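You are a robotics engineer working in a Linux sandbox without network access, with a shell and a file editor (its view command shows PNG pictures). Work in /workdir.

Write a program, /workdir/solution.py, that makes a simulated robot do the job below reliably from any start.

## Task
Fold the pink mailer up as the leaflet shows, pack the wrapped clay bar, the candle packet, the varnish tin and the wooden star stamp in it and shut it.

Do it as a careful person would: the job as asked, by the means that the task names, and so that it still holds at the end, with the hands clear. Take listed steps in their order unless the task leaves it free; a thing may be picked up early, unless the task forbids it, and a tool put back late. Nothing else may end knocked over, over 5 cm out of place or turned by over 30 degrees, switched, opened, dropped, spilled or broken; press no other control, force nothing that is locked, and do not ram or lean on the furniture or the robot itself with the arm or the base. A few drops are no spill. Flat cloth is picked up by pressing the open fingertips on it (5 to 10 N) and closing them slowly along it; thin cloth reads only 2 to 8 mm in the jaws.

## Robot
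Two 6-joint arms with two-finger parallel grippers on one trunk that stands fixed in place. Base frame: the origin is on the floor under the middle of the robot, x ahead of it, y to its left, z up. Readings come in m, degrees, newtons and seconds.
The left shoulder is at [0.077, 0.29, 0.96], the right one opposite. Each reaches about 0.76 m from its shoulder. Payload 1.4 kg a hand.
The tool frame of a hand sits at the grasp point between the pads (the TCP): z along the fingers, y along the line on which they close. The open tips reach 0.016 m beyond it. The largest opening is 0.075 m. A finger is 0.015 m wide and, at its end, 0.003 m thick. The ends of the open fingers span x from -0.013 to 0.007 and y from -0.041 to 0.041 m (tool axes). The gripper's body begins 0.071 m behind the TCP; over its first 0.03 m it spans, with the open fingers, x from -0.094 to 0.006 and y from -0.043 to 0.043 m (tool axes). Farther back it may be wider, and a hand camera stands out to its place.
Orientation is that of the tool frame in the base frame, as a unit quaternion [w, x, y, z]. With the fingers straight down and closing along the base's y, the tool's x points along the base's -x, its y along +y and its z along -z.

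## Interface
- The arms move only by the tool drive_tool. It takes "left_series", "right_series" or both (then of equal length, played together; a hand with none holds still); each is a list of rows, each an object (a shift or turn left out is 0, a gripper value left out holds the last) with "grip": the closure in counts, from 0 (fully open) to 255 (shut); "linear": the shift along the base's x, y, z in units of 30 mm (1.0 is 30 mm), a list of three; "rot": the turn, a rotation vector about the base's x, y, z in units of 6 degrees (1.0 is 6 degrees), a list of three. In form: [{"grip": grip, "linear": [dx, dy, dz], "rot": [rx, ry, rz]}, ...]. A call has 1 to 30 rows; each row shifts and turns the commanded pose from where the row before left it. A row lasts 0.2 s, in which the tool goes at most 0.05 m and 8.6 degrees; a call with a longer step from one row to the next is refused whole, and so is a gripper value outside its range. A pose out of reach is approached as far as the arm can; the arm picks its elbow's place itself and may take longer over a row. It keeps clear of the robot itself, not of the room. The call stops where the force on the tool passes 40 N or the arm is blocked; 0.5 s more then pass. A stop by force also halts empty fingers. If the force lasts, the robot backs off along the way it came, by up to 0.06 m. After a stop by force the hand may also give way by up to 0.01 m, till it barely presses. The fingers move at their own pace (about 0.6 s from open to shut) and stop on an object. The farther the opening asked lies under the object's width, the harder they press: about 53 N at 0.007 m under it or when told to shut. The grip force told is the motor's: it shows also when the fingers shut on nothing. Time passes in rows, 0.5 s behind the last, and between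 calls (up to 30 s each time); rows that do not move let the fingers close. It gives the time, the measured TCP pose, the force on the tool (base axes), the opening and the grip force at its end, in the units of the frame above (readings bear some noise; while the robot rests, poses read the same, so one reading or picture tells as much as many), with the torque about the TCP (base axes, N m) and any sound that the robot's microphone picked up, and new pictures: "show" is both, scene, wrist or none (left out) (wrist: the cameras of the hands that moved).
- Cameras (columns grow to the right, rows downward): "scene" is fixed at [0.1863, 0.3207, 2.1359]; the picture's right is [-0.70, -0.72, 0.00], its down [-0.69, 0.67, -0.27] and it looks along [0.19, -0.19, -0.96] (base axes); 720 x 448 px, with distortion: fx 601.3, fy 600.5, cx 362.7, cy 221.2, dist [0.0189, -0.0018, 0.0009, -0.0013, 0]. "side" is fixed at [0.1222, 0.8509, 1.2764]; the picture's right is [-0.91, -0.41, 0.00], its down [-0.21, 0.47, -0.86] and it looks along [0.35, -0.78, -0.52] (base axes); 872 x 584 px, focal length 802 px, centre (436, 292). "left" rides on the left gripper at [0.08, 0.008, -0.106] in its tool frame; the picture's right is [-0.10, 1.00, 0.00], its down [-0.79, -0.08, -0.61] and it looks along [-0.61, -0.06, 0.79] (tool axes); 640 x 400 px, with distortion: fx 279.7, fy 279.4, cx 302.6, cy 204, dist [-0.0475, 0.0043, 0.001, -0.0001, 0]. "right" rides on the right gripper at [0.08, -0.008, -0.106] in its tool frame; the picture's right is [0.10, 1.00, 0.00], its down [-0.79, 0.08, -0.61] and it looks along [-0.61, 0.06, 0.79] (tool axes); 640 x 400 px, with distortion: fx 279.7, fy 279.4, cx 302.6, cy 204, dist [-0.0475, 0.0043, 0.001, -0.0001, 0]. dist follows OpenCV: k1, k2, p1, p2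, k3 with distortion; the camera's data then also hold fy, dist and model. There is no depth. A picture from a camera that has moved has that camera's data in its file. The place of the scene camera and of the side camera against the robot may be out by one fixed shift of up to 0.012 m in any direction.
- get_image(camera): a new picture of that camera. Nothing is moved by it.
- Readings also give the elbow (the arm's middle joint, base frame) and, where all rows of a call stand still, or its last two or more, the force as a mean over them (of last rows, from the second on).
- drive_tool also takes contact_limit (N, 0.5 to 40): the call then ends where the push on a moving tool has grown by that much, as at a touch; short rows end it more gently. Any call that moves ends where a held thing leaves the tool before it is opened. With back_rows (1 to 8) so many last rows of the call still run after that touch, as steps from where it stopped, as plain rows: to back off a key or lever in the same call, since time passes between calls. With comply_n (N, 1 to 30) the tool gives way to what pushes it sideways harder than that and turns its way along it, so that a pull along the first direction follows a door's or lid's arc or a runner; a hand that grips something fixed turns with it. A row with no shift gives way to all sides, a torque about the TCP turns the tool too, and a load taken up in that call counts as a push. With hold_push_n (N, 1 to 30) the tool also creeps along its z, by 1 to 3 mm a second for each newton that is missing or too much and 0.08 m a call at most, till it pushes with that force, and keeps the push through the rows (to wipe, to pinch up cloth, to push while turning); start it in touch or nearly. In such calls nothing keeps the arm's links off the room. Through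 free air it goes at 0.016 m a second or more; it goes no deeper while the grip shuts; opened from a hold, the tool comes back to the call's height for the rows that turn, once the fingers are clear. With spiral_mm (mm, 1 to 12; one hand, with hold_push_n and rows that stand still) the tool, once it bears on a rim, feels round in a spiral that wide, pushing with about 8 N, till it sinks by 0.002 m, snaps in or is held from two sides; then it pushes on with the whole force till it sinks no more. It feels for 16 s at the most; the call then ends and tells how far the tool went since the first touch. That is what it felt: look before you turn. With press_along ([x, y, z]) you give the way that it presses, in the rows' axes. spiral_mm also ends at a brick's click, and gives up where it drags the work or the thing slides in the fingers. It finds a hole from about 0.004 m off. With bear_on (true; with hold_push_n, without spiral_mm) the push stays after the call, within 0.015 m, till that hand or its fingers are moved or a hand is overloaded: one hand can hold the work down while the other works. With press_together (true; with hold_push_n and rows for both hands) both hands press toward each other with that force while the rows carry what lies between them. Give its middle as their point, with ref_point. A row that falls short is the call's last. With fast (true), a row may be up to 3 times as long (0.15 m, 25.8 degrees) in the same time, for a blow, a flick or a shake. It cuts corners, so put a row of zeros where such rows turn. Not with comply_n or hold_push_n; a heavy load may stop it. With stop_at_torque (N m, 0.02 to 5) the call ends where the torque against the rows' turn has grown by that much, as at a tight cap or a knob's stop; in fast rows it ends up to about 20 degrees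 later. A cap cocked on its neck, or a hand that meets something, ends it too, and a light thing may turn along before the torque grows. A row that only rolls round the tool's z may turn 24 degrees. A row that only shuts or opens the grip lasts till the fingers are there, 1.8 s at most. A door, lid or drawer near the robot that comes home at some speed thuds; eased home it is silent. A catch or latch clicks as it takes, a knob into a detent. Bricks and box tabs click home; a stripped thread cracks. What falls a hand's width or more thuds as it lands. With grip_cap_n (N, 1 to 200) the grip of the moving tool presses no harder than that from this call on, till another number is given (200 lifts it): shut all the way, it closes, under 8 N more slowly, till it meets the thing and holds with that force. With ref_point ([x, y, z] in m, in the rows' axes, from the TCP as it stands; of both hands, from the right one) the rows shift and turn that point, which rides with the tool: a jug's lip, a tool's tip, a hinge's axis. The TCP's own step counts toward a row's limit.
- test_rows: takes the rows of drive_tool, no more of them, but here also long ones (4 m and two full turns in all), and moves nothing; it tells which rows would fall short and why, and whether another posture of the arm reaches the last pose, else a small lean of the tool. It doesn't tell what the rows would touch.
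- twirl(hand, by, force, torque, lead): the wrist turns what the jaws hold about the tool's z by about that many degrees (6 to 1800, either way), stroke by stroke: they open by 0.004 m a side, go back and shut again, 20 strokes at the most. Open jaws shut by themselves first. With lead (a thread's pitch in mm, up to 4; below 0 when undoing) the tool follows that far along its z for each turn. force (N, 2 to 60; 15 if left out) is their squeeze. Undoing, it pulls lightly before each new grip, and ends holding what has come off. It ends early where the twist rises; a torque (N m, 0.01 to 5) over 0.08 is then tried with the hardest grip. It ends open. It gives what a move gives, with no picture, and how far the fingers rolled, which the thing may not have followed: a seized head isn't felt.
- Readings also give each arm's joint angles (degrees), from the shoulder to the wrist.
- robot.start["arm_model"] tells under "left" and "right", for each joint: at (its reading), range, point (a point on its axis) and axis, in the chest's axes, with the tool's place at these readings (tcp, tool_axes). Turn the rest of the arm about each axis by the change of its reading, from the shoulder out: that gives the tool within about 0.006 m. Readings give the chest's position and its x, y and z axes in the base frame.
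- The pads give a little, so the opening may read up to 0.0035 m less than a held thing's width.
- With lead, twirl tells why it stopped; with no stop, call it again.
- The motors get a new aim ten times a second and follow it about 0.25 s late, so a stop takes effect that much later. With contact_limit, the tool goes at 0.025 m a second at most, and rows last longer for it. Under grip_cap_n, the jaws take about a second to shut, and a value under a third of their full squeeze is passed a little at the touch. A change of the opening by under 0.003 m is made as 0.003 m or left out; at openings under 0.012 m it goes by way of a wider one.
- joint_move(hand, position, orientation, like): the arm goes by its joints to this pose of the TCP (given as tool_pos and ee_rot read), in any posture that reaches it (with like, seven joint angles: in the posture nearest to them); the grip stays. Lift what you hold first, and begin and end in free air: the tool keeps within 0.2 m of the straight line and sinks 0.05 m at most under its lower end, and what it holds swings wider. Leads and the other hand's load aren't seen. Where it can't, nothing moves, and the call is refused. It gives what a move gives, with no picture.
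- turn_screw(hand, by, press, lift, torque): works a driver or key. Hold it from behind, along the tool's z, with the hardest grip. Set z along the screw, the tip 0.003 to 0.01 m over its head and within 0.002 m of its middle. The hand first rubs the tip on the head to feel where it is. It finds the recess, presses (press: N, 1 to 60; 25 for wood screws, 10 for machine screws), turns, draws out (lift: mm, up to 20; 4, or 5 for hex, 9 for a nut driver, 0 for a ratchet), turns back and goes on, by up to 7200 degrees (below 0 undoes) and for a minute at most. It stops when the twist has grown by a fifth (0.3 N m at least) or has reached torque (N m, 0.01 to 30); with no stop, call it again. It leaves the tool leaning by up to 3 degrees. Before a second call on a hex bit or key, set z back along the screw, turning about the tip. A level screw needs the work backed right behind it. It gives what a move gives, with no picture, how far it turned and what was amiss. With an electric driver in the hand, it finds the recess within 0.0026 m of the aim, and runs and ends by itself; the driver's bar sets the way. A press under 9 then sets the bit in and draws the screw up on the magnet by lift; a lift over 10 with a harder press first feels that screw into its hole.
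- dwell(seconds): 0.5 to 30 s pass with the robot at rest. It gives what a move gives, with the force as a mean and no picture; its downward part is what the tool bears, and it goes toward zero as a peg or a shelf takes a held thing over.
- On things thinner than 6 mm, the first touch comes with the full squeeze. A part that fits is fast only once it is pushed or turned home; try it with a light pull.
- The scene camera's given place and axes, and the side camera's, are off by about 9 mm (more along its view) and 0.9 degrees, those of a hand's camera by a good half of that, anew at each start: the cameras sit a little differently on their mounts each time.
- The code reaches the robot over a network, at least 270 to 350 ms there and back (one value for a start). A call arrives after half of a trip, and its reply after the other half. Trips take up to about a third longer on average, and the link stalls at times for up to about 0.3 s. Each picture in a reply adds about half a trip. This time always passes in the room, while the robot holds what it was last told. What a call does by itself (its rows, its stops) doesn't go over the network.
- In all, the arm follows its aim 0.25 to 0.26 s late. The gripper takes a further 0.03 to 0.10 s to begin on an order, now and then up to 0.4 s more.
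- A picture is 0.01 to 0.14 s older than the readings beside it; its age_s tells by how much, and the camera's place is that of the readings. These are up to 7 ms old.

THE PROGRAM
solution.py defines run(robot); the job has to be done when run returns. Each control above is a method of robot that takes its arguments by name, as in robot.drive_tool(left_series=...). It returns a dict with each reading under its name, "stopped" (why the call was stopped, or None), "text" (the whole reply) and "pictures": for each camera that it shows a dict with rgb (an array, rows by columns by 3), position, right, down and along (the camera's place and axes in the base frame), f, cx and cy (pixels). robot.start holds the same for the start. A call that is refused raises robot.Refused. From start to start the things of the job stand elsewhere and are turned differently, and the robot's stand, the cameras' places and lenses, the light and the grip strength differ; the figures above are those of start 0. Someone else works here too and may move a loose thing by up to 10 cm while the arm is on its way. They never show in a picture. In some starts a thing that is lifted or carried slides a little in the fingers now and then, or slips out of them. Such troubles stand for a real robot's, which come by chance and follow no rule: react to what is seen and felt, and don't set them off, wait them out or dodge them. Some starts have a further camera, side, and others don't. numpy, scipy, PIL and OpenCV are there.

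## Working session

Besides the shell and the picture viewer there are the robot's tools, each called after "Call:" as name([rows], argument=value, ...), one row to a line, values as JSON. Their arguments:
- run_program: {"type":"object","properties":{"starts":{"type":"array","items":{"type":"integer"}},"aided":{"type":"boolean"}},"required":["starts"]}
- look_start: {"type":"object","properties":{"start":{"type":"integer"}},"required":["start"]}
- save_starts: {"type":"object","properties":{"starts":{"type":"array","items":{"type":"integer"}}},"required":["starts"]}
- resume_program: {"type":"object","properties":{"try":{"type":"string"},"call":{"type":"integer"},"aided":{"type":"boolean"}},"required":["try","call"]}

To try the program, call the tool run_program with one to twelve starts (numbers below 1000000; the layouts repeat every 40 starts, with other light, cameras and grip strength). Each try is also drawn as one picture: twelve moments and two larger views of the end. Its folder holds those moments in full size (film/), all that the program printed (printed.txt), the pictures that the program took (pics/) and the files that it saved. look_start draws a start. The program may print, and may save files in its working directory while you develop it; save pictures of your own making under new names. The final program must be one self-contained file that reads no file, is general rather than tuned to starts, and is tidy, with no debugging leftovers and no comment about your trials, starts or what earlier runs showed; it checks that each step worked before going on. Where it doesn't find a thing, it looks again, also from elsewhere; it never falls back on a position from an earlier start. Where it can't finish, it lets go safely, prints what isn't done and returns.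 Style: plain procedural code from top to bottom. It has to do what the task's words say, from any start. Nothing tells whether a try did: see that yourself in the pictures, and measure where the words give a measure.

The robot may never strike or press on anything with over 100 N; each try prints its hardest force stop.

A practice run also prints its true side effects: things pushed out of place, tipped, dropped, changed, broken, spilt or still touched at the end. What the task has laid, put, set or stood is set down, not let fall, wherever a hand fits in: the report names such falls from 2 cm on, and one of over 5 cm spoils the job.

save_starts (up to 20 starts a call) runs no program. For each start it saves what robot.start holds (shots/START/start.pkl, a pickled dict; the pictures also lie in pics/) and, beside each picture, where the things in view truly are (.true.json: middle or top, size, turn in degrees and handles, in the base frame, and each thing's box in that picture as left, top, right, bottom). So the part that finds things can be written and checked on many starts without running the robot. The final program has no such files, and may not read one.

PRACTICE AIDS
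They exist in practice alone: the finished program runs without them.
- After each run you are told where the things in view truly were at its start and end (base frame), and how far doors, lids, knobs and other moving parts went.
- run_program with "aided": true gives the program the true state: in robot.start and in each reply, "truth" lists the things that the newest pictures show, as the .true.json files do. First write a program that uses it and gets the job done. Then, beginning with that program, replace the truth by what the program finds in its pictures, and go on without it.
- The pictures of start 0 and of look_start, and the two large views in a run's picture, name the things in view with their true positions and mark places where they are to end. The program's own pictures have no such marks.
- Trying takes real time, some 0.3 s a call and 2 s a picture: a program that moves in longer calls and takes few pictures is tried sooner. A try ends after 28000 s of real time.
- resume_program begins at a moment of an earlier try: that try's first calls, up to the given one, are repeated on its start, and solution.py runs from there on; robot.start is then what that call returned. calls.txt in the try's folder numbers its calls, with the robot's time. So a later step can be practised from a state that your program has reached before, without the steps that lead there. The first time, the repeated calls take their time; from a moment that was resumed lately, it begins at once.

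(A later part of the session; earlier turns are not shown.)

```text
truly, parts that move: pink mailer right lid wing turns from 90 (shut) to 0 (open) degrees: 0 at the start, 0 to 0.1 on the way, 0.1 at the end; pink mailer right back ear turns from 90 (shut) to 0 (open) degrees: 0 at the start, -0.7 to 146.6 on the way, 89.5 at the end; pink mailer lid turns from 90 (shut) to 0 (open) degrees: -0 at the start, -61.9 to 20.6 on the way, -28.1 at the end; pink mailer back wall turns from 90 (shut) to 0 (open) degrees: -0 at the start, -0 to 141.2 on the way, 89.6 at the end; pink mailer tuck flap turns from 90 (shut) to 0 (open) degrees: -0 at the start, -4.6 to 3.8 on the way, 0.8 at the end; pink mailer right outer wall turns from 90 (shut) to 0 (open) degrees: -0 at the start, -0 to 90.5 on the way, 89.6 at the end; pink mailer left inner wall turns from 90 (shut) to 0 (open) degrees: 0 at the start, 0 to 110.6 on the way, 96.8 at the end; pink mailer left wall top turns from 90 (shut) to 0 (open) degrees: 0 at the start, 0 to 99.5 on the way, 82.4 at the end

start 6: the program ran to its end; ended at 1055 s after 493 calls; force stops 0; side effects: none; picture: runs/083_start6/film.png
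truly, at the start (base frame, m): pink mailer middle [0.388, -0.106, 0.741], turned 23.0 degrees; wrapped clay bar middle [0.363, 0.335, 0.749], turned -86.0 degrees; pink mailer inside top [0.386, -0.102, 0.743], turned 23.0 degrees; candle packet middle [0.545, 0.309, 0.749], turned 72.0 degrees; varnish tin middle [0.278, -0.306, 0.749], turned 33.0 degrees; wooden star stamp middle [0.548, -0.264, 0.749], turned -162.0 degrees; pink mailer left front ear middle [0.315, -0.228, 0.741], turned to -0.0 degrees (shut 90.0, open 0.0); pink mailer front wall middle [0.421, -0.185, 0.741], turned to 0.0 degrees (shut 90.0, open 0.0); pink mailer left outer wall middle [0.275, -0.154, 0.741], turned to -0.0 degrees (shut 90.0, open 0.0); pink mailer left wall top middle [0.244, -0.166, 0.741], turned to -0.0 degrees (shut 90.0, open 0.0); pink mailer tuck flap middle [0.29, 0.126, 0.741], turned to -0.0 degrees (shut 90.0, open 0.0); pink mailer lid middle [0.322, 0.051, 0.741], turned to -0.0 degrees (shut 90.0, open 0.0); pink mailer left inner wall middle [0.214, -0.179, 0.741], turned to 0.0 degrees (shut 90.0, open 0.0); pink mailer left back ear middle [0.249, -0.072, 0.741], turned to 0.0 degrees (shut 90.0, open 0.0); pink mailer back wall middle [0.354, -0.026, 0.741], turned to -0.0 degrees (shut 90.0, open 0.0); pink mailer right lid wing middle [0.417, 0.092, 0.741], turned to 0.0 degrees (shut 90.0, open 0.0)
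truly, at the end (base frame, m): pink mailer middle [0.415, 0.001, 0.741], turned -69.0 degrees; wrapped clay bar middle [0.424, 0.038, 0.752], turned -70.0 degrees; pink mailer inside top [0.419, 0.002, 0.743], turned -69.0 degrees; candle packet middle [0.377, 0.023, 0.752], turned 111.0 degrees; varnish tin middle [0.454, -0.031, 0.752], turned 44.0 degrees; wooden star stamp middle [0.404, -0.05, 0.752], turned -68.0 degrees; roller hand crank middle [0.394, 0.689, 0.761], turned -82.0 degrees; roller side plate middle [0.51, 0.719, 0.758], turned -90.0 degrees; cheek rest middle [0.51, 0.715, 0.746], turned -90.0 degrees
truly, parts that move: pink mailer left front ear turns from 90 (shut) to 0 (open) degrees: -0 at the start, -9.9 to 172 on the way, 89.5 at the end; pink mailer front wall turns from 90 (shut) to 0 (open) degrees: 0 at the start, 0 to 142.1 on the way, 89.4 at the end; pink mailer left outer wall turns from 90 (shut) to 0 (open) degrees: -0 at the start, -0 to 90.4 on the way, 89.5 at the end; pink mailer left wall top turns from 90 (shut) to 0 (open) degrees: -0 at the start, -0 to 99.5 on the way, 87.8 at the end; pink mailer tuck flap turns from 90 (shut) to 0 (open) degrees: -0 at the start, -3.1 to 128 on the way, 88.1 at the end; pink mailer lid turns from 90 (shut) to 0 (open) degrees: -0 at the start, -61 to 91.5 on the way, 91.5 at the end; pink mailer left inner wall turns from 90 (shut) to 0 (open) degrees: 0 at the start, 0 to 108.2 on the way, 91.5 at the end; pink mailer left back ear turns from 90 (shut) to 0 (open) degrees: 0 at the start, -8.3 to 150.1 on the way, 89.5 at the end

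start 7: the program ran to its end; ended at 1281 s after 589 calls; force stops 1, the hardest at 40 N; side effects: none; picture: runs/083_start7/film.png
truly, at the start (base frame, m): pink mailer middle [0.463, -0.025, 0.741], turned -67.0 degrees; wrapped clay bar middle [0.423, 0.234, 0.749], turned -115.0 degrees; pink mailer inside top [0.467, -0.024, 0.743], turned -67.0 degrees; candle packet middle [0.564, 0.243, 0.749], turned -63.0 degrees; varnish tin middle [0.596, -0.267, 0.749], turned 80.0 degrees; wooden star stamp middle [0.538, -0.339, 0.749], turned 146.0 degrees; pink mailer left front ear middle [0.341, 0.048, 0.741], turned to -0.0 degrees (shut 90.0, open 0.0); pink mailer left wall top middle [0.403, 0.119, 0.741], turned to 0.0 degrees (shut 90.0, open 0.0); pink mailer left outer wall middle [0.416, 0.088, 0.741], turned to -0.0 degrees (shut 90.0, open 0.0); pink mailer left inner wall middle [0.39, 0.148, 0.741], turned to 0.0 degrees (shut 90.0, open 0.0); pink mailer front wall middle [0.384, -0.058, 0.741], turned to 0.0 degrees (shut 90.0, open 0.0); pink mailer left back ear middle [0.497, 0.113, 0.741], turned to 0.0 degrees (shut 90.0, open 0.0); pink mailer right front ear middle [0.43, -0.164, 0.741], turned to -0.0 degrees (shut 90.0, open 0.0); pink mailer back wall middle [0.543, 0.008, 0.741], turned to -0.0 degrees (shut 90.0, open 0.0); pink mailer right outer wall middle [0.511, -0.139, 0.741], turned to -0.0 degrees (shut 90.0, open 0.0); pink mailer left lid wing middle [0.581, 0.137, 0.741], turned to 0.0 degrees (shut 90.0, open 0.0)
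truly, at the end (base frame, m): pink mailer middle [0.422, 0.005, 0.741], turned -69.0 degrees; wrapped clay bar middle [0.428, 0.042, 0.752], turned -67.0 degrees; pink mailer inside top [0.425, 0.006, 0.743], turned -69.0 degrees; candle packet middle [0.39, 0.025, 0.752], turned 104.0 degrees; varnish tin middle [0.461, -0.029, 0.752], turned 148.0 degrees; wooden star stamp middle [0.413, -0.047, 0.752], turned -159.0 degrees; roller hand crank middle [0.494, 0.638, 0.761], turned -82.0 degrees
truly, parts that move: pink mailer left front ear turns from 90 (shut) to 0 (open) degrees: -0 at the start, -1 to 172 on the way, 89.5 at the end; pink mailer left wall top turns from 90 (shut) to 0 (open) degrees: 0 at the start, -0.1 to 99.4 on the way, 85.5 at the end; pink mailer left outer wall turns from 90 (shut) to 0 (open) degrees: -0 at the start, -0 to 90.4 on the way, 89.5 at the end; pink mailer left inner wall turns from 90 (shut) to 0 (open) degrees: 0 at the start, 0 to 110.3 on the way, 93.8 at the end; pink mailer front wall turns from 90 (shut) to 0 (open) degrees: 0 at the start, -0.8 to 130.1 on the way, 89.4 at the end; pink mailer left back ear turns from 90 (shut) to 0 (open) degrees: 0 at the start, -8.8 to 149.2 on the way, 89.5 at the end; pink mailer right front ear turns from 90 (shut) to 0 (open) degrees: -0 at the start, -0.8 to 172 on the way, 89.5 at the end; pink mailer back wall turns from 90 (shut) to 0 (open) degrees: -0 at the start, -0 to 141.9 on the way, 90.9 at the end

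start 8: the program ran to its end; ended at 1012 s after 476 calls; force stops 0; side effects: none; picture: runs/083_start8/film.png
truly, at the start (base frame, m): pink mailer middle [0.372, -0.091, 0.741], turned -84.0 degrees; wrapped clay bar middle [0.271, 0.173, 0.749], turned 40.0 degrees; pink mailer inside top [0.376, -0.09, 0.743], turned -84.0 degrees; candle packet middle [0.559, 0.143, 0.749], turned -90.0 degrees; varnish tin middle [0.474, -0.372, 0.749], turned 0.0 degrees; wooden star stamp middle [0.4, -0.418, 0.749], turned -36.0 degrees; pink mailer left front ear middle [0.277, 0.015, 0.741], turned to -0.0 degrees (shut 90.0, open 0.0); pink mailer right front ear middle [0.3, -0.213, 0.741], turned to -0.0 degrees (shut 90.0, open 0.0); pink mailer right outer wall middle [0.385, -0.213, 0.741], turned to -0.0 degrees (shut 90.0, open 0.0); pink mailer right wall top middle [0.388, -0.246, 0.741], turned to 0.0 degrees (shut 90.0, open 0.0); pink mailer left outer wall middle [0.36, 0.032, 0.741], turned to -0.0 degrees (shut 90.0, open 0.0); pink mailer right inner wall middle [0.391, -0.278, 0.741], turned to 0.0 degrees (shut 90.0, open 0.0); pink mailer left wall top middle [0.357, 0.065, 0.741], turned to 0.0 degrees (shut 90.0, open 0.0); pink mailer left inner wall middle [0.353, 0.097, 0.741], turned to 0.0 degrees (shut 90.0, open 0.0); pink mailer front wall middle [0.287, -0.099, 0.741], turned to 0.0 degrees (shut 90.0, open 0.0); pink mailer right back ear middle [0.468, -0.196, 0.741], turned to 0.0 degrees (shut 90.0, open 0.0)
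truly, at the end (base frame, m): pink mailer middle [0.425, 0.032, 0.741], turned -88.0 degrees; wrapped clay bar middle [0.356, 0.381, 0.749], turned 150.0 degrees; pink mailer inside top [0.429, 0.032, 0.743], turned -88.0 degrees; candle packet middle [0.456, 0.361, 0.749], turned 53.0 degrees; varnish tin middle [0.474, -0.372, 0.749], turned 0.0 degrees; wooden star stamp middle [0.4, -0.418, 0.749], turned -36.0 degrees; pink mailer left front ear middle [0.389, 0.12, 0.77], turned to 91.9 degrees (shut 90.0, open 0.0); pink mailer left wall top middle [0.419, 0.177, 0.776], turned to 0.7 degrees (shut 90.0, open 0.0); pink mailer left back ear middle [0.452, 0.125, 0.769], turned to 86.3 degrees (shut 90.0, open 0.0); pink mailer left lid wing middle [0.501, 0.139, 0.85], turned to 0.1 degrees (shut 90.0, open 0.0); pink mailer left outer wall middle [0.42, 0.15, 0.758], turned to 33.1 degrees (shut 90.0, open 0.0); pink mailer left inner wall middle [0.418, 0.204, 0.794], turned to 0.8 degrees (shut 90.0, open 0.0); pink mailer front wall middle [0.367, 0.03, 0.771], turned to 88.4 degrees (shut 90.0, open 0.0); pink mailer lid middle [0.505, 0.035, 0.849], turned to -28.5 degrees (shut 90.0, open 0.0); pink mailer right lid wing middle [0.51, -0.069, 0.85], turned to 0.1 degrees (shut 90.0, open 0.0); pink mailer back wall middle [0.481, 0.034, 0.771], turned to 91.1 degrees (shut 90.0, open 0.0)
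truly, parts that move: pink mailer left front ear turns from 90 (shut) to 0 (open) degrees: -0 at the start, -11.1 to 172 on the way, 91.9 at the end; pink mailer right front ear turns from 90 (shut) to 0 (open) degrees: -0 at the start, -11.1 to 172 on the way, 89.5 at the end; pink mailer right outer wall turns from 90 (shut) to 0 (open) degrees: -0 at the start, -0 to 90.5 on the way, 89.6 at the end; pink mailer right wall top turns from 90 (shut) to 0 (open) degrees: 0 at the start, 0 to 98.7 on the way, 78.1 at the end; pink mailer left outer wall turns from 90 (shut) to 0 (open) degrees: -0 at the start, -0 to 90.9 on the way, 33.1 at the end; pink mailer right inner wall turns from 90 (shut) to 0 (open) degrees: 0 at the start, 0 to 106.3 on the way, 101 at the end; pink mailer left wall top turns from 90 (shut) to 0 (open) degrees: 0 at the start, 0 to 7.9 on the way, 0.7 at the end; pink mailer left inner wall turns from 90 (shut) to 0 (open) degrees: 0 at the start, 0 to 6.9 on the way, 0.8 at the end

start 10: the program ran to its end; ended at 1137 s after 506 calls; force stops 1, the hardest at 40 N; side effects: none; picture: runs/083_start10/film.png
truly, at the start (base frame, m): pink mailer middle [0.449, -0.016, 0.741], turned 117.0 degrees; wrapped clay bar middle [0.47, 0.36, 0.749], turned -136.0 degrees; pink mailer inside top [0.446, -0.018, 0.743], turned 117.0 degrees; candle packet middle [0.382, 0.271, 0.749], turned 111.0 degrees; varnish tin middle [0.434, -0.398, 0.749], turned -111.0 degrees; wooden star stamp middle [0.382, -0.253, 0.749], turned 42.0 degrees; pink mailer left lid wing middle [0.344, -0.186, 0.741], turned to 0.0 degrees (shut 90.0, open 0.0); pink mailer left back ear middle [0.426, -0.157, 0.741], turned to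 0.0 degrees (shut 90.0, open 0.0); pink mailer lid middle [0.297, -0.094, 0.741], turned to -0.0 degrees (shut 90.0, open 0.0); pink mailer back wall middle [0.372, -0.055, 0.741], turned to -0.0 degrees (shut 90.0, open 0.0); pink mailer tuck flap middle [0.225, -0.13, 0.741], turned to -0.0 degrees (shut 90.0, open 0.0); pink mailer right inner wall middle [0.364, 0.151, 0.741], turned to 0.0 degrees (shut 90.0, open 0.0); pink mailer left outer wall middle [0.505, -0.126, 0.741], turned to -0.0 degrees (shut 90.0, open 0.0); pink mailer right wall top middle [0.379, 0.123, 0.741], turned to 0.0 degrees (shut 90.0, open 0.0); pink mailer left wall top middle [0.52, -0.155, 0.741], turned to 0.0 degrees (shut 90.0, open 0.0); pink mailer right back ear middle [0.322, 0.048, 0.741], turned to 0.0 degrees (shut 90.0, open 0.0)
truly, at the end (base frame, m): pink mailer middle [0.406, -0.021, 0.741], turned -61.0 degrees; wrapped clay bar middle [0.408, 0.021, 0.752], turned -58.0 degrees; pink mailer inside top [0.409, -0.02, 0.743], turned -61.0 degrees; candle packet middle [0.37, -0.001, 0.752], turned -65.0 degrees; varnish tin middle [0.444, -0.048, 0.752], turned -65.0 degrees; wooden star stamp middle [0.403, -0.073, 0.752], turned 120.0 degrees; pink mailer back wall middle [0.455, 0.006, 0.771], turned to 90.6 degrees (shut 90.0, open 0.0); pink mailer lid middle [0.459, 0.007, 0.855], turned to -5.3 degrees (shut 90.0, open 0.0); pink mailer left back ear middle [0.39, 0.073, 0.769], turned to 89.5 degrees (shut 90.0, open 0.0); pink mailer left inner wall middle [0.365, 0.054, 0.772], turned to 91.7 degrees (shut 90.0, open 0.0); pink mailer left lid wing middle [0.404, 0.065, 0.858], turned to 103.2 degrees (shut 90.0, open 0.0); pink mailer right back ear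 middle [0.477, -0.086, 0.769], turned to 89.5 degrees (shut 90.0, open 0.0); pink mailer left outer wall middle [0.361, 0.061, 0.771], turned to 89.5 degrees (shut 90.0, open 0.0); pink mailer left wall top middle [0.363, 0.058, 0.801], turned to 87.6 degrees (shut 90.0, open 0.0); pink mailer right inner wall middle [0.447, -0.097, 0.772], turned to 91.0 degrees (shut 90.0, open 0.0); pink mailer right lid wing middle [0.478, -0.071, 0.858], turned to 100.0 degrees (shut 90.0, open 0.0)
truly, parts that move: pink mailer left lid wing turns from 90 (shut) to 0 (open) degrees: 0 at the start, 0 to 172 on the way, 103.2 at the end; pink mailer left back ear turns from 90 (shut) to 0 (open) degrees: 0 at the start, -1.6 to 148.2 on the way, 89.5 at the end; pink mailer lid turns from 90 (shut) to 0 (open) degrees: -0 at the start, -62.8 to 17.3 on the way, -5.3 at the end; pink mailer back wall turns from 90 (shut) to 0 (open) degrees: -0 at the start, -0.1 to 141.5 on the way, 90.6 at the end; pink mailer tuck flap turns from 90 (shut) to 0 (open) degrees: -0 at the start, -5 to 131.4 on the way, 70.3 at the end; pink mailer right inner wall turns from 90 (shut) to 0 (open) degrees: 0 at the start, 0 to 108.2 on the way, 91 at the end; pink mailer left outer wall turns from 90 (shut) to 0 (open) degrees: -0 at the start, -0 to 90.4 on the way, 89.5 at the end; pink mailer right wall top turns from 90 (shut) to 0 (open) degrees: 0 at the start, 0 to 99.3 on the way, 88.3 at the end

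start 11: the program ran to its end; ended at 1162 s after 536 calls; force stops 0; side effects: none; picture: runs/083_start11/film.png
truly, at the start (base frame, m): pink mailer middle [0.493, -0.138, 0.741], turned 87.0 degrees; wrapped clay bar middle [0.379, 0.175, 0.749], turned 127.0 degrees; pink mailer inside top [0.49, -0.137, 0.743], turned 87.0 degrees; candle packet middle [0.479, 0.272, 0.749], turned -157.0 degrees; varnish tin middle [0.663, -0.32, 0.749], turned -81.0 degrees; wooden star stamp middle [0.607, -0.402, 0.749], turned 90.0 degrees; pink mailer left lid wing middle [0.317, -0.232, 0.741], turned to 0.0 degrees (shut 90.0, open 0.0); pink mailer lid middle [0.323, -0.129, 0.741], turned to -0.0 degrees (shut 90.0, open 0.0); pink mailer left back ear middle [0.403, -0.248, 0.741], turned to 0.0 degrees (shut 90.0, open 0.0); pink mailer back wall middle [0.407, -0.133, 0.741], turned to -0.0 degrees (shut 90.0, open 0.0); pink mailer right lid wing middle [0.328, -0.025, 0.741], turned to 0.0 degrees (shut 90.0, open 0.0); pink mailer tuck flap middle [0.243, -0.125, 0.741], turned to -0.0 degrees (shut 90.0, open 0.0); pink mailer right back ear middle [0.415, -0.018, 0.741], turned to 0.0 degrees (shut 90.0, open 0.0); pink mailer left outer wall middle [0.487, -0.26, 0.741], turned to -0.0 degrees (shut 90.0, open 0.0); pink mailer left wall top middle [0.485, -0.293, 0.741], turned to 0.0 degrees (shut 90.0, open 0.0); pink mailer right inner wall middle [0.503, 0.05, 0.741], turned to 0.0 degrees (shut 90.0, open 0.0)
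truly, at the end (base frame, m): pink mailer middle [0.434, -0.002, 0.741], turned -69.0 degrees; wrapped clay bar middle [0.447, 0.038, 0.752], turned -68.0 degrees; pink mailer inside top [0.438, 0.0, 0.743], turned -69.0 degrees; candle packet middle [0.402, 0.02, 0.752], turned -75.0 degrees; varnish tin middle [0.469, -0.033, 0.752], turned -21.0 degrees; wooden star stamp middle [0.425, -0.048, 0.752], turned 111.0 degrees; roller hand crank middle [0.494, 0.689, 0.761], turned -82.0 degrees
truly, parts that move: pink mailer left lid wing turns from 90 (shut) to 0 (open) degrees: 0 at the start, 0 to 172 on the way, 103.2 at the end; pink mailer lid turns from 90 (shut) to 0 (open) degrees: -0 at the start, -60.7 to 91.5 on the way, 91.5 at the end; pink mailer left back ear turns from 90 (shut) to 0 (open) degrees: 0 at the start, -7.6 to 149.8 on the way, 89.5 at the end; pink mailer back wall turns from 90 (shut) to 0 (open) degrees: -0 at the start, -0.1 to 141.2 on the way, 90.9 at the end; pink mailer right lid wing turns from 90 (shut) to 0 (open) degrees: 0 at the start, 0 to 172 on the way, 99.9 at the end; pink mailer tuck flap turns from 90 (shut) to 0 (open) degrees: -0 at the start, -3.9 to 129.7 on the way, 88.1 at the end; pink mailer right back ear turns from 90 (shut) to 0 (open) degrees: 0 at the start, -0.8 to 148.8 on the way, 89.5 at the end; pink mailer left outer wall turns from 90 (shut) to 0 (open) degrees: -0 at the start, -0.1 to 90.4 on the way, 89.5 at the end

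start 14: the program ran to its end; ended at 976 s after 449 calls; force stops 0; side effects: none; picture: runs/083_start14/film.png
truly, at the start (base frame, m): pink mailer middle [0.384, 0.127, 0.741], turned -173.0 degrees; wrapped clay bar middle [0.264, 0.26, 0.749], turned -75.0 degrees; pink mailer inside top [0.385, 0.123, 0.743], turned -173.0 degrees; candle packet middle [0.317, 0.373, 0.749], turned 96.0 degrees; varnish tin middle [0.326, -0.214, 0.749], turned -162.0 degrees; wooden star stamp middle [0.247, -0.155, 0.749], turned -35.0 degrees; pink mailer right back ear middle [0.28, 0.029, 0.741], turned to 0.0 degrees (shut 90.0, open 0.0); pink mailer right lid wing middle [0.302, -0.056, 0.741], turned to 0.0 degrees (shut 90.0, open 0.0); pink mailer right front ear middle [0.26, 0.197, 0.741], turned to -0.0 degrees (shut 90.0, open 0.0); pink mailer front wall middle [0.374, 0.212, 0.741], turned to 0.0 degrees (shut 90.0, open 0.0); pink mailer right outer wall middle [0.262, 0.112, 0.741], turned to -0.0 degrees (shut 90.0, open 0.0); pink mailer right wall top middle [0.229, 0.108, 0.741], turned to -0.0 degrees (shut 90.0, open 0.0); pink mailer right inner wall middle [0.197, 0.104, 0.741], turned to -0.0 degrees (shut 90.0, open 0.0); pink mailer back wall middle [0.394, 0.041, 0.741], turned to -0.0 degrees (shut 90.0, open 0.0); pink mailer lid middle [0.405, -0.042, 0.741], turned to -0.0 degrees (shut 90.0, open 0.0); pink mailer tuck flap middle [0.414, -0.123, 0.741], turned to -0.0 degrees (shut 90.0, open 0.0)
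truly, at the end (base frame, m): pink mailer middle [0.429, 0.0, 0.741], turned -90.0 degrees; wrapped clay bar middle [0.411, 0.401, 0.749], turned 60.0 degrees; pink mailer inside top [0.433, 0.0, 0.743], turned -90.0 degrees; candle packet middle [0.311, 0.359, 0.749], turned 56.0 degrees; varnish tin middle [0.389, -0.375, 0.749], turned -146.0 degrees; wooden star stamp middle [0.29, -0.376, 0.749], turned -64.0 degrees; pink mailer left wall top middle [0.428, 0.09, 0.801], turned to 85.8 degrees (shut 90.0, open 0.0); pink mailer left lid wing middle [0.512, 0.104, 0.849], turned to 0.0 degrees (shut 90.0, open 0.0); pink mailer left inner wall middle [0.428, 0.086, 0.772], turned to 93.5 degrees (shut 90.0, open 0.0); pink mailer left outer wall middle [0.428, 0.093, 0.771], turned to 89.5 degrees (shut 90.0, open 0.0); pink mailer left front ear middle [0.397, 0.09, 0.77], turned to 89.5 degrees (shut 90.0, open 0.0); pink mailer left back ear middle [0.46, 0.09, 0.77], turned to 89.5 degrees (shut 90.0, open 0.0); pink mailer lid middle [0.512, 0.0, 0.849], turned to -28.5 degrees (shut 90.0, open 0.0); pink mailer right lid wing middle [0.514, -0.103, 0.849], turned to 0.0 degrees (shut 90.0, open 0.0); pink mailer right wall top middle [0.43, -0.091, 0.801], turned to 82.3 degrees (shut 90.0, open 0.0); pink mailer front wall middle [0.373, -0.001, 0.771], turned to 90.2 degrees (shut 90.0, open 0.0)
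truly, parts that move: pink mailer right back ear turns from 90 (shut) to 0 (open) degrees: 0 at the start, -7.6 to 153.6 on the way, 89.5 at the end; pink mailer right lid wing turns from 90 (shut) to 0 (open) degrees: 0 at the start, 0 to 0.1 on the way, 0 at the end; pink mailer right front ear turns from 90 (shut) to 0 (open) degrees: -0 at the start, -17.3 to 172 on the way, 89.5 at the end; pink mailer front wall turns from 90 (shut) to 0 (open) degrees: 0 at the start, -0.4 to 142.8 on the way, 90.2 at the end; pink mailer right outer wall turns from 90 (shut) to 0 (open) degrees: -0 at the start, -0 to 90.9 on the way, 89.6 at the end; pink mailer right wall top turns from 90 (shut) to 0 (open) degrees: -0 at the start, -0 to 99.1 on the way, 82.3 at the end; pink mailer right inner wall turns from 90 (shut) to 0 (open) degrees: -0 at the start, -0 to 111 on the way, 96.9 at the end; pink mailer back wall turns from 90 (shut) to 0 (open) degrees: -0 at the start, -0 to 141.2 on the way, 89.5 at the end

start 15: the program ran to its end; ended at 952 s after 450 calls; force stops 0; side effects: none; picture: runs/083_start15/film.png
truly, at the start (base frame, m): pink mailer middle [0.39, -0.274, 0.741], turned 24.0 degrees; wrapped clay bar middle [0.324, 0.112, 0.749], turned 21.0 degrees; pink mailer inside top [0.388, -0.271, 0.743], turned 24.0 degrees; candle packet middle [0.575, 0.046, 0.749], turned 67.0 degrees; varnish tin middle [0.375, -0.479, 0.749], turned -137.0 degrees; wooden star stamp middle [0.279, -0.484, 0.749], turned -40.0 degrees; pink mailer tuck flap middle [0.289, -0.044, 0.741], turned to -0.0 degrees (shut 90.0, open 0.0); pink mailer lid middle [0.321, -0.118, 0.741], turned to -0.0 degrees (shut 90.0, open 0.0); pink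 mailer left lid wing middle [0.226, -0.159, 0.741], turned to 0.0 degrees (shut 90.0, open 0.0); pink mailer left wall top middle [0.247, -0.337, 0.741], turned to -0.0 degrees (shut 90.0, open 0.0); pink mailer left outer wall middle [0.277, -0.324, 0.741], turned to -0.0 degrees (shut 90.0, open 0.0); pink mailer left inner wall middle [0.218, -0.35, 0.741], turned to 0.0 degrees (shut 90.0, open 0.0); pink mailer right lid wing middle [0.416, -0.076, 0.741], turned to 0.0 degrees (shut 90.0, open 0.0); pink mailer left back ear middle [0.251, -0.243, 0.741], turned to 0.0 degrees (shut 90.0, open 0.0); pink mailer left front ear middle [0.319, -0.398, 0.741], turned to -0.0 degrees (shut 90.0, open 0.0); pink mailer back wall middle [0.355, -0.195, 0.741], turned to -0.0 degrees (shut 90.0, open 0.0)
truly, at the end (base frame, m): pink mailer middle [0.435, 0.042, 0.741], turned -89.0 degrees; wrapped clay bar middle [0.386, 0.365, 0.749], turned 57.0 degrees; pink mailer inside top [0.439, 0.042, 0.743], turned -89.0 degrees; candle packet middle [0.491, 0.349, 0.749], turned 142.0 degrees; varnish tin middle [0.375, -0.479, 0.749], turned -137.0 degrees; wooden star stamp middle [0.279, -0.484, 0.749], turned -40.0 degrees; pink mailer right inner wall middle [0.436, -0.061, 0.804], turned to 73.0 degrees (shut 90.0, open 0.0); pink mailer right wall top middle [0.436, -0.088, 0.791], turned to 35.4 degrees (shut 90.0, open 0.0); pink mailer right front ear middle [0.398, -0.048, 0.774], turned to 89.3 degrees (shut 90.0, open 0.0); pink mailer right outer wall middle [0.436, -0.07, 0.765], turned to 51.4 degrees (shut 90.0, open 0.0); pink mailer right back ear middle [0.479, -0.052, 0.776], turned to 79.3 degrees (shut 90.0, open 0.0); pink mailer left front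 ear middle [0.396, 0.131, 0.774], turned to 91.1 degrees (shut 90.0, open 0.0); pink mailer left wall top middle [0.433, 0.188, 0.775], turned to 0.7 degrees (shut 90.0, open 0.0); pink mailer left back ear middle [0.477, 0.138, 0.776], turned to 78.0 degrees (shut 90.0, open 0.0); pink mailer left outer wall middle [0.433, 0.161, 0.757], turned to 32.2 degrees (shut 90.0, open 0.0); pink mailer left inner wall middle [0.433, 0.215, 0.793], turned to 0.8 degrees (shut 90.0, open 0.0)
truly, parts that move: pink mailer tuck flap turns from 90 (shut) to 0 (open) degrees: -0 at the start, -3.9 to 3.7 on the way, 0.5 at the end; pink mailer lid turns from 90 (shut) to 0 (open) degrees: -0 at the start, -59.7 to 19.6 on the way, -28 at the end; pink mailer left lid wing turns from 90 (shut) to 0 (open) degrees: 0 at the start, 0 to 0.1 on the way, 0 at the end; pink mailer left wall top turns from 90 (shut) to 0 (open) degrees: -0 at the start, -0 to 7.9 on the way, 0.7 at the end; pink mailer left outer wall turns from 90 (shut) to 0 (open) degrees: -0 at the start, -0 to 88.1 on the way, 32.2 at the end; pink mailer left inner wall turns from 90 (shut) to 0 (open) degrees: 0 at the start, 0 to 6.9 on the way, 0.8 at the end; pink mailer right lid wing turns from 90 (shut) to 0 (open) degrees: 0 at the start, 0 to 0.1 on the way, 0.1 at the end; pink mailer left back ear turns from 90 (shut) to 0 (open) degrees: 0 at the start, -6.1 to 146.6 on the way, 78 at the end

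start 24: the program ran to its end; ended at 363 s after 149 calls; force stops 0; side effects: none; picture: runs/083_start24/film.png
truly, at the start (base frame, m): pink mailer middle [0.294, -0.054, 0.741], turned -72.0 degrees; wrapped clay bar middle [0.468, 0.155, 0.749], turned 5.0 degrees; pink mailer inside top [0.298, -0.052, 0.743], turned -72.0 degrees; candle packet middle [0.313, 0.243, 0.749], turned -18.0 degrees; varnish tin middle [0.263, -0.362, 0.749], turned -39.0 degrees; wooden star stamp middle [0.411, -0.451, 0.749], turned 145.0 degrees; pink mailer right wall top middle [0.341, -0.202, 0.742], turned to 0.0 degrees (shut 90.0, open 0.0); pink mailer right inner wall middle [0.351, -0.233, 0.742], turned to 0.0 degrees (shut 90.0, open 0.0); pink mailer right outer wall middle [0.331, -0.171, 0.741], turned to 0.0 degrees (shut 90.0, open 0.0); pink mailer right front ear middle [0.248, -0.189, 0.741], turned to -0.0 degrees (shut 90.0, open 0.0); pink mailer left outer wall middle [0.257, 0.064, 0.741], turned to 0.0 degrees (shut 90.0, open 0.0); pink mailer right back ear middle [0.409, -0.137, 0.742], turned to -0.0 degrees (shut 90.0, open 0.0); pink mailer left wall top middle [0.247, 0.095, 0.741], turned to -0.0 degrees (shut 90.0, open 0.0); pink mailer left back ear middle [0.34, 0.081, 0.742], turned to 0.0 degrees (shut 90.0, open 0.0); pink mailer left front ear middle [0.178, 0.03, 0.741], turned to -0.0 degrees (shut 90.0, open 0.0); pink mailer left inner wall middle [0.237, 0.126, 0.741], turned to -0.0 degrees (shut 90.0, open 0.0)
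truly, at the end (base frame, m): pink mailer middle [0.145, 0.266, 0.742], turned -100.0 degrees; wrapped clay bar middle [0.411, 0.415, 0.749], turned 47.0 degrees; pink mailer inside top [0.149, 0.265, 0.743], turned -100.0 degrees; candle packet middle [0.308, 0.413, 0.749], turned 33.0 degrees; varnish tin middle [0.263, -0.362, 0.749], turned -39.0 degrees; wooden star stamp middle [0.411, -0.451, 0.749], turned 145.0 degrees; pink mailer tuck flap middle [0.328, 0.234, 0.887], turned to 0.4 degrees (shut 90.0, open 0.0); pink mailer left lid wing middle [0.294, 0.345, 0.827], turned to 0.1 degrees (shut 90.0, open 0.0); pink mailer lid middle [0.276, 0.243, 0.827], turned to 0.6 degrees (shut 90.0, open 0.0); pink mailer left back ear middle [0.239, 0.366, 0.762], turned to -1.4 degrees (shut 90.0, open 0.0); pink mailer right lid wing middle [0.259, 0.141, 0.827], turned to 0.2 degrees (shut 90.0, open 0.0); pink mailer back wall middle [0.221, 0.253, 0.764], turned to 48.0 degrees (shut 90.0, open 0.0); pink mailer left outer wall middle [0.166, 0.387, 0.742], turned to 0.4 degrees (shut 90.0, open 0.0); pink mailer left wall top middle [0.172, 0.419, 0.742], turned to 0.3 degrees (shut 90.0, open 0.0); pink mailer left inner wall middle [0.177, 0.451, 0.742], turned to 0.2 degrees (shut 90.0, open 0.0); pink mailer right back ear middle [0.2, 0.14, 0.762], turned to 0.1 degrees (shut 90.0, open 0.0)
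truly, parts that move: pink mailer right wall top turns from 90 (shut) to 0 (open) degrees: 0 at the start, 0 to 1.2 on the way, 0.6 at the end; pink mailer right inner wall turns from 90 (shut) to 0 (open) degrees: 0 at the start, 0 to 1.2 on the way, 0.7 at the end; pink mailer right outer wall turns from 90 (shut) to 0 (open) degrees: 0 at the start, 0 to 0.9 on the way, -0 at the end; pink mailer right front ear turns from 90 (shut) to 0 (open) degrees: -0 at the start, -0 to 0.3 on the way, 0.2 at the end; pink mailer left outer wall turns from 90 (shut) to 0 (open) degrees: 0 at the start, 0 to 0.4 on the way, 0.4 at the end; pink mailer right back ear turns from 90 (shut) to 0 (open) degrees: -0 at the start, -0 to 0.1 on the way, 0.1 at the end; pink mailer left wall top turns from 90 (shut) to 0 (open) degrees: -0 at the start, -0 to 0.3 on the way, 0.3 at the end; pink mailer left back ear turns from 90 (shut) to 0 (open) degrees: 0 at the start, -1.5 to 0.2 on the way, -1.4 at the end

start 32: the program ran to its end; ended at 508 s after 214 calls; force stops 1, the hardest at 40 N; side effects: none; picture: runs/083_start32/film.png
truly, at the start (base frame, m): pink mailer middle [0.361, -0.179, 0.741], turned -6.0 degrees; wrapped clay bar middle [0.277, 0.112, 0.749], turned 166.0 degrees; pink mailer inside top [0.361, -0.175, 0.743], turned -6.0 degrees; candle packet middle [0.369, 0.177, 0.749], turned 19.0 degrees; varnish tin middle [0.287, -0.373, 0.749], turned 93.0 degrees; wooden star stamp middle [0.392, -0.37, 0.749], turned -113.0 degrees; pink mailer left lid wing middle [0.277, 0.002, 0.741], turned to 0.0 degrees (shut 90.0, open 0.0); pink mailer left back ear middle [0.256, -0.083, 0.741], turned to 0.0 degrees (shut 90.0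, open 0.0); pink mailer lid middle [0.38, -0.01, 0.741], turned to -0.0 degrees (shut 90.0, open 0.0); pink mailer tuck flap middle [0.388, 0.07, 0.741], turned to -0.0 degrees (shut 90.0, open 0.0); pink mailer back wall middle [0.37, -0.094, 0.741], turned to -0.0 degrees (shut 90.0, open 0.0); pink mailer left front ear middle [0.237, -0.251, 0.741], turned to -0.0 degrees (shut 90.0, open 0.0); pink mailer front wall middle [0.352, -0.265, 0.741], turned to 0.0 degrees (shut 90.0, open 0.0); pink mailer left outer wall middle [0.239, -0.166, 0.741], turned to -0.0 degrees (shut 90.0, open 0.0); pink mailer left wall top middle [0.206, -0.162, 0.741], turned to 0.0 degrees (shut 90.0, open 0.0); pink mailer left inner wall middle [0.174, -0.159, 0.741], turned to 0.0 degrees (shut 90.0, open 0.0)
truly, at the end (base frame, m): pink mailer middle [0.372, 0.007, 0.742], turned -90.0 degrees; wrapped clay bar middle [0.328, 0.373, 0.749], turned 152.0 degrees; pink mailer inside top [0.376, 0.007, 0.743], turned -90.0 degrees; candle packet middle [0.423, 0.354, 0.749], turned 54.0 degrees; varnish tin middle [0.287, -0.373, 0.749], turned 93.0 degrees; wooden star stamp middle [0.392, -0.37, 0.749], turned -113.0 degrees; pink mailer left front ear middle [0.308, 0.122, 0.768], turned to -4.7 degrees (shut 90.0, open 0.0); pink mailer right front ear middle [0.306, -0.107, 0.768], turned to -4.9 degrees (shut 90.0, open 0.0); pink mailer right inner wall middle [0.371, -0.181, 0.742], turned to -0.0 degrees (shut 90.0, open 0.0); pink mailer right wall top middle [0.371, -0.149, 0.742], turned to 0.0 degrees (shut 90.0, open 0.0); pink mailer right outer wall middle [0.371, -0.116, 0.742], turned to 0.0 degrees (shut 90.0, open 0.0); pink mailer left outer wall middle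 [0.373, 0.13, 0.742], turned to -0.0 degrees (shut 90.0, open 0.0); pink mailer front wall middle [0.309, 0.008, 0.77], turned to 76.9 degrees (shut 90.0, open 0.0); pink mailer left wall top middle [0.373, 0.163, 0.742], turned to 0.4 degrees (shut 90.0, open 0.0); pink mailer left inner wall middle [0.374, 0.195, 0.742], turned to 0.3 degrees (shut 90.0, open 0.0); pink mailer right back ear middle [0.442, -0.108, 0.766], turned to -0.7 degrees (shut 90.0, open 0.0)
truly, parts that move: pink mailer left lid wing turns from 90 (shut) to 0 (open) degrees: 0 at the start, 0 to 0 on the way, 0 at the end; pink mailer left back ear turns from 90 (shut) to 0 (open) degrees: 0 at the start, -0.8 to 0.1 on the way, -0.7 at the end; pink mailer lid turns from 90 (shut) to 0 (open) degrees: -0 at the start, -60.5 to 20.5 on the way, -28.9 at the end; pink mailer tuck flap turns from 90 (shut) to 0 (open) degrees: -0 at the start, -4.8 to 4 on the way, 1.2 at the end; pink mailer back wall turns from 90 (shut) to 0 (open) degrees: -0 at the start, -0 to 140.6 on the way, 61.8 at the end; pink mailer left front ear turns from 90 (shut) to 0 (open) degrees: -0 at the start, -6.1 to 0.1 on the way, -4.7 at the end; pink mailer front wall turns from 90 (shut) to 0 (open) degrees: 0 at the start, 0 to 143 on the way, 76.9 at the end; pink mailer left outer wall turns from 90 (shut) to 0 (open) degrees: -0 at the start, -0 to 1 on the way, -0 at the end
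```

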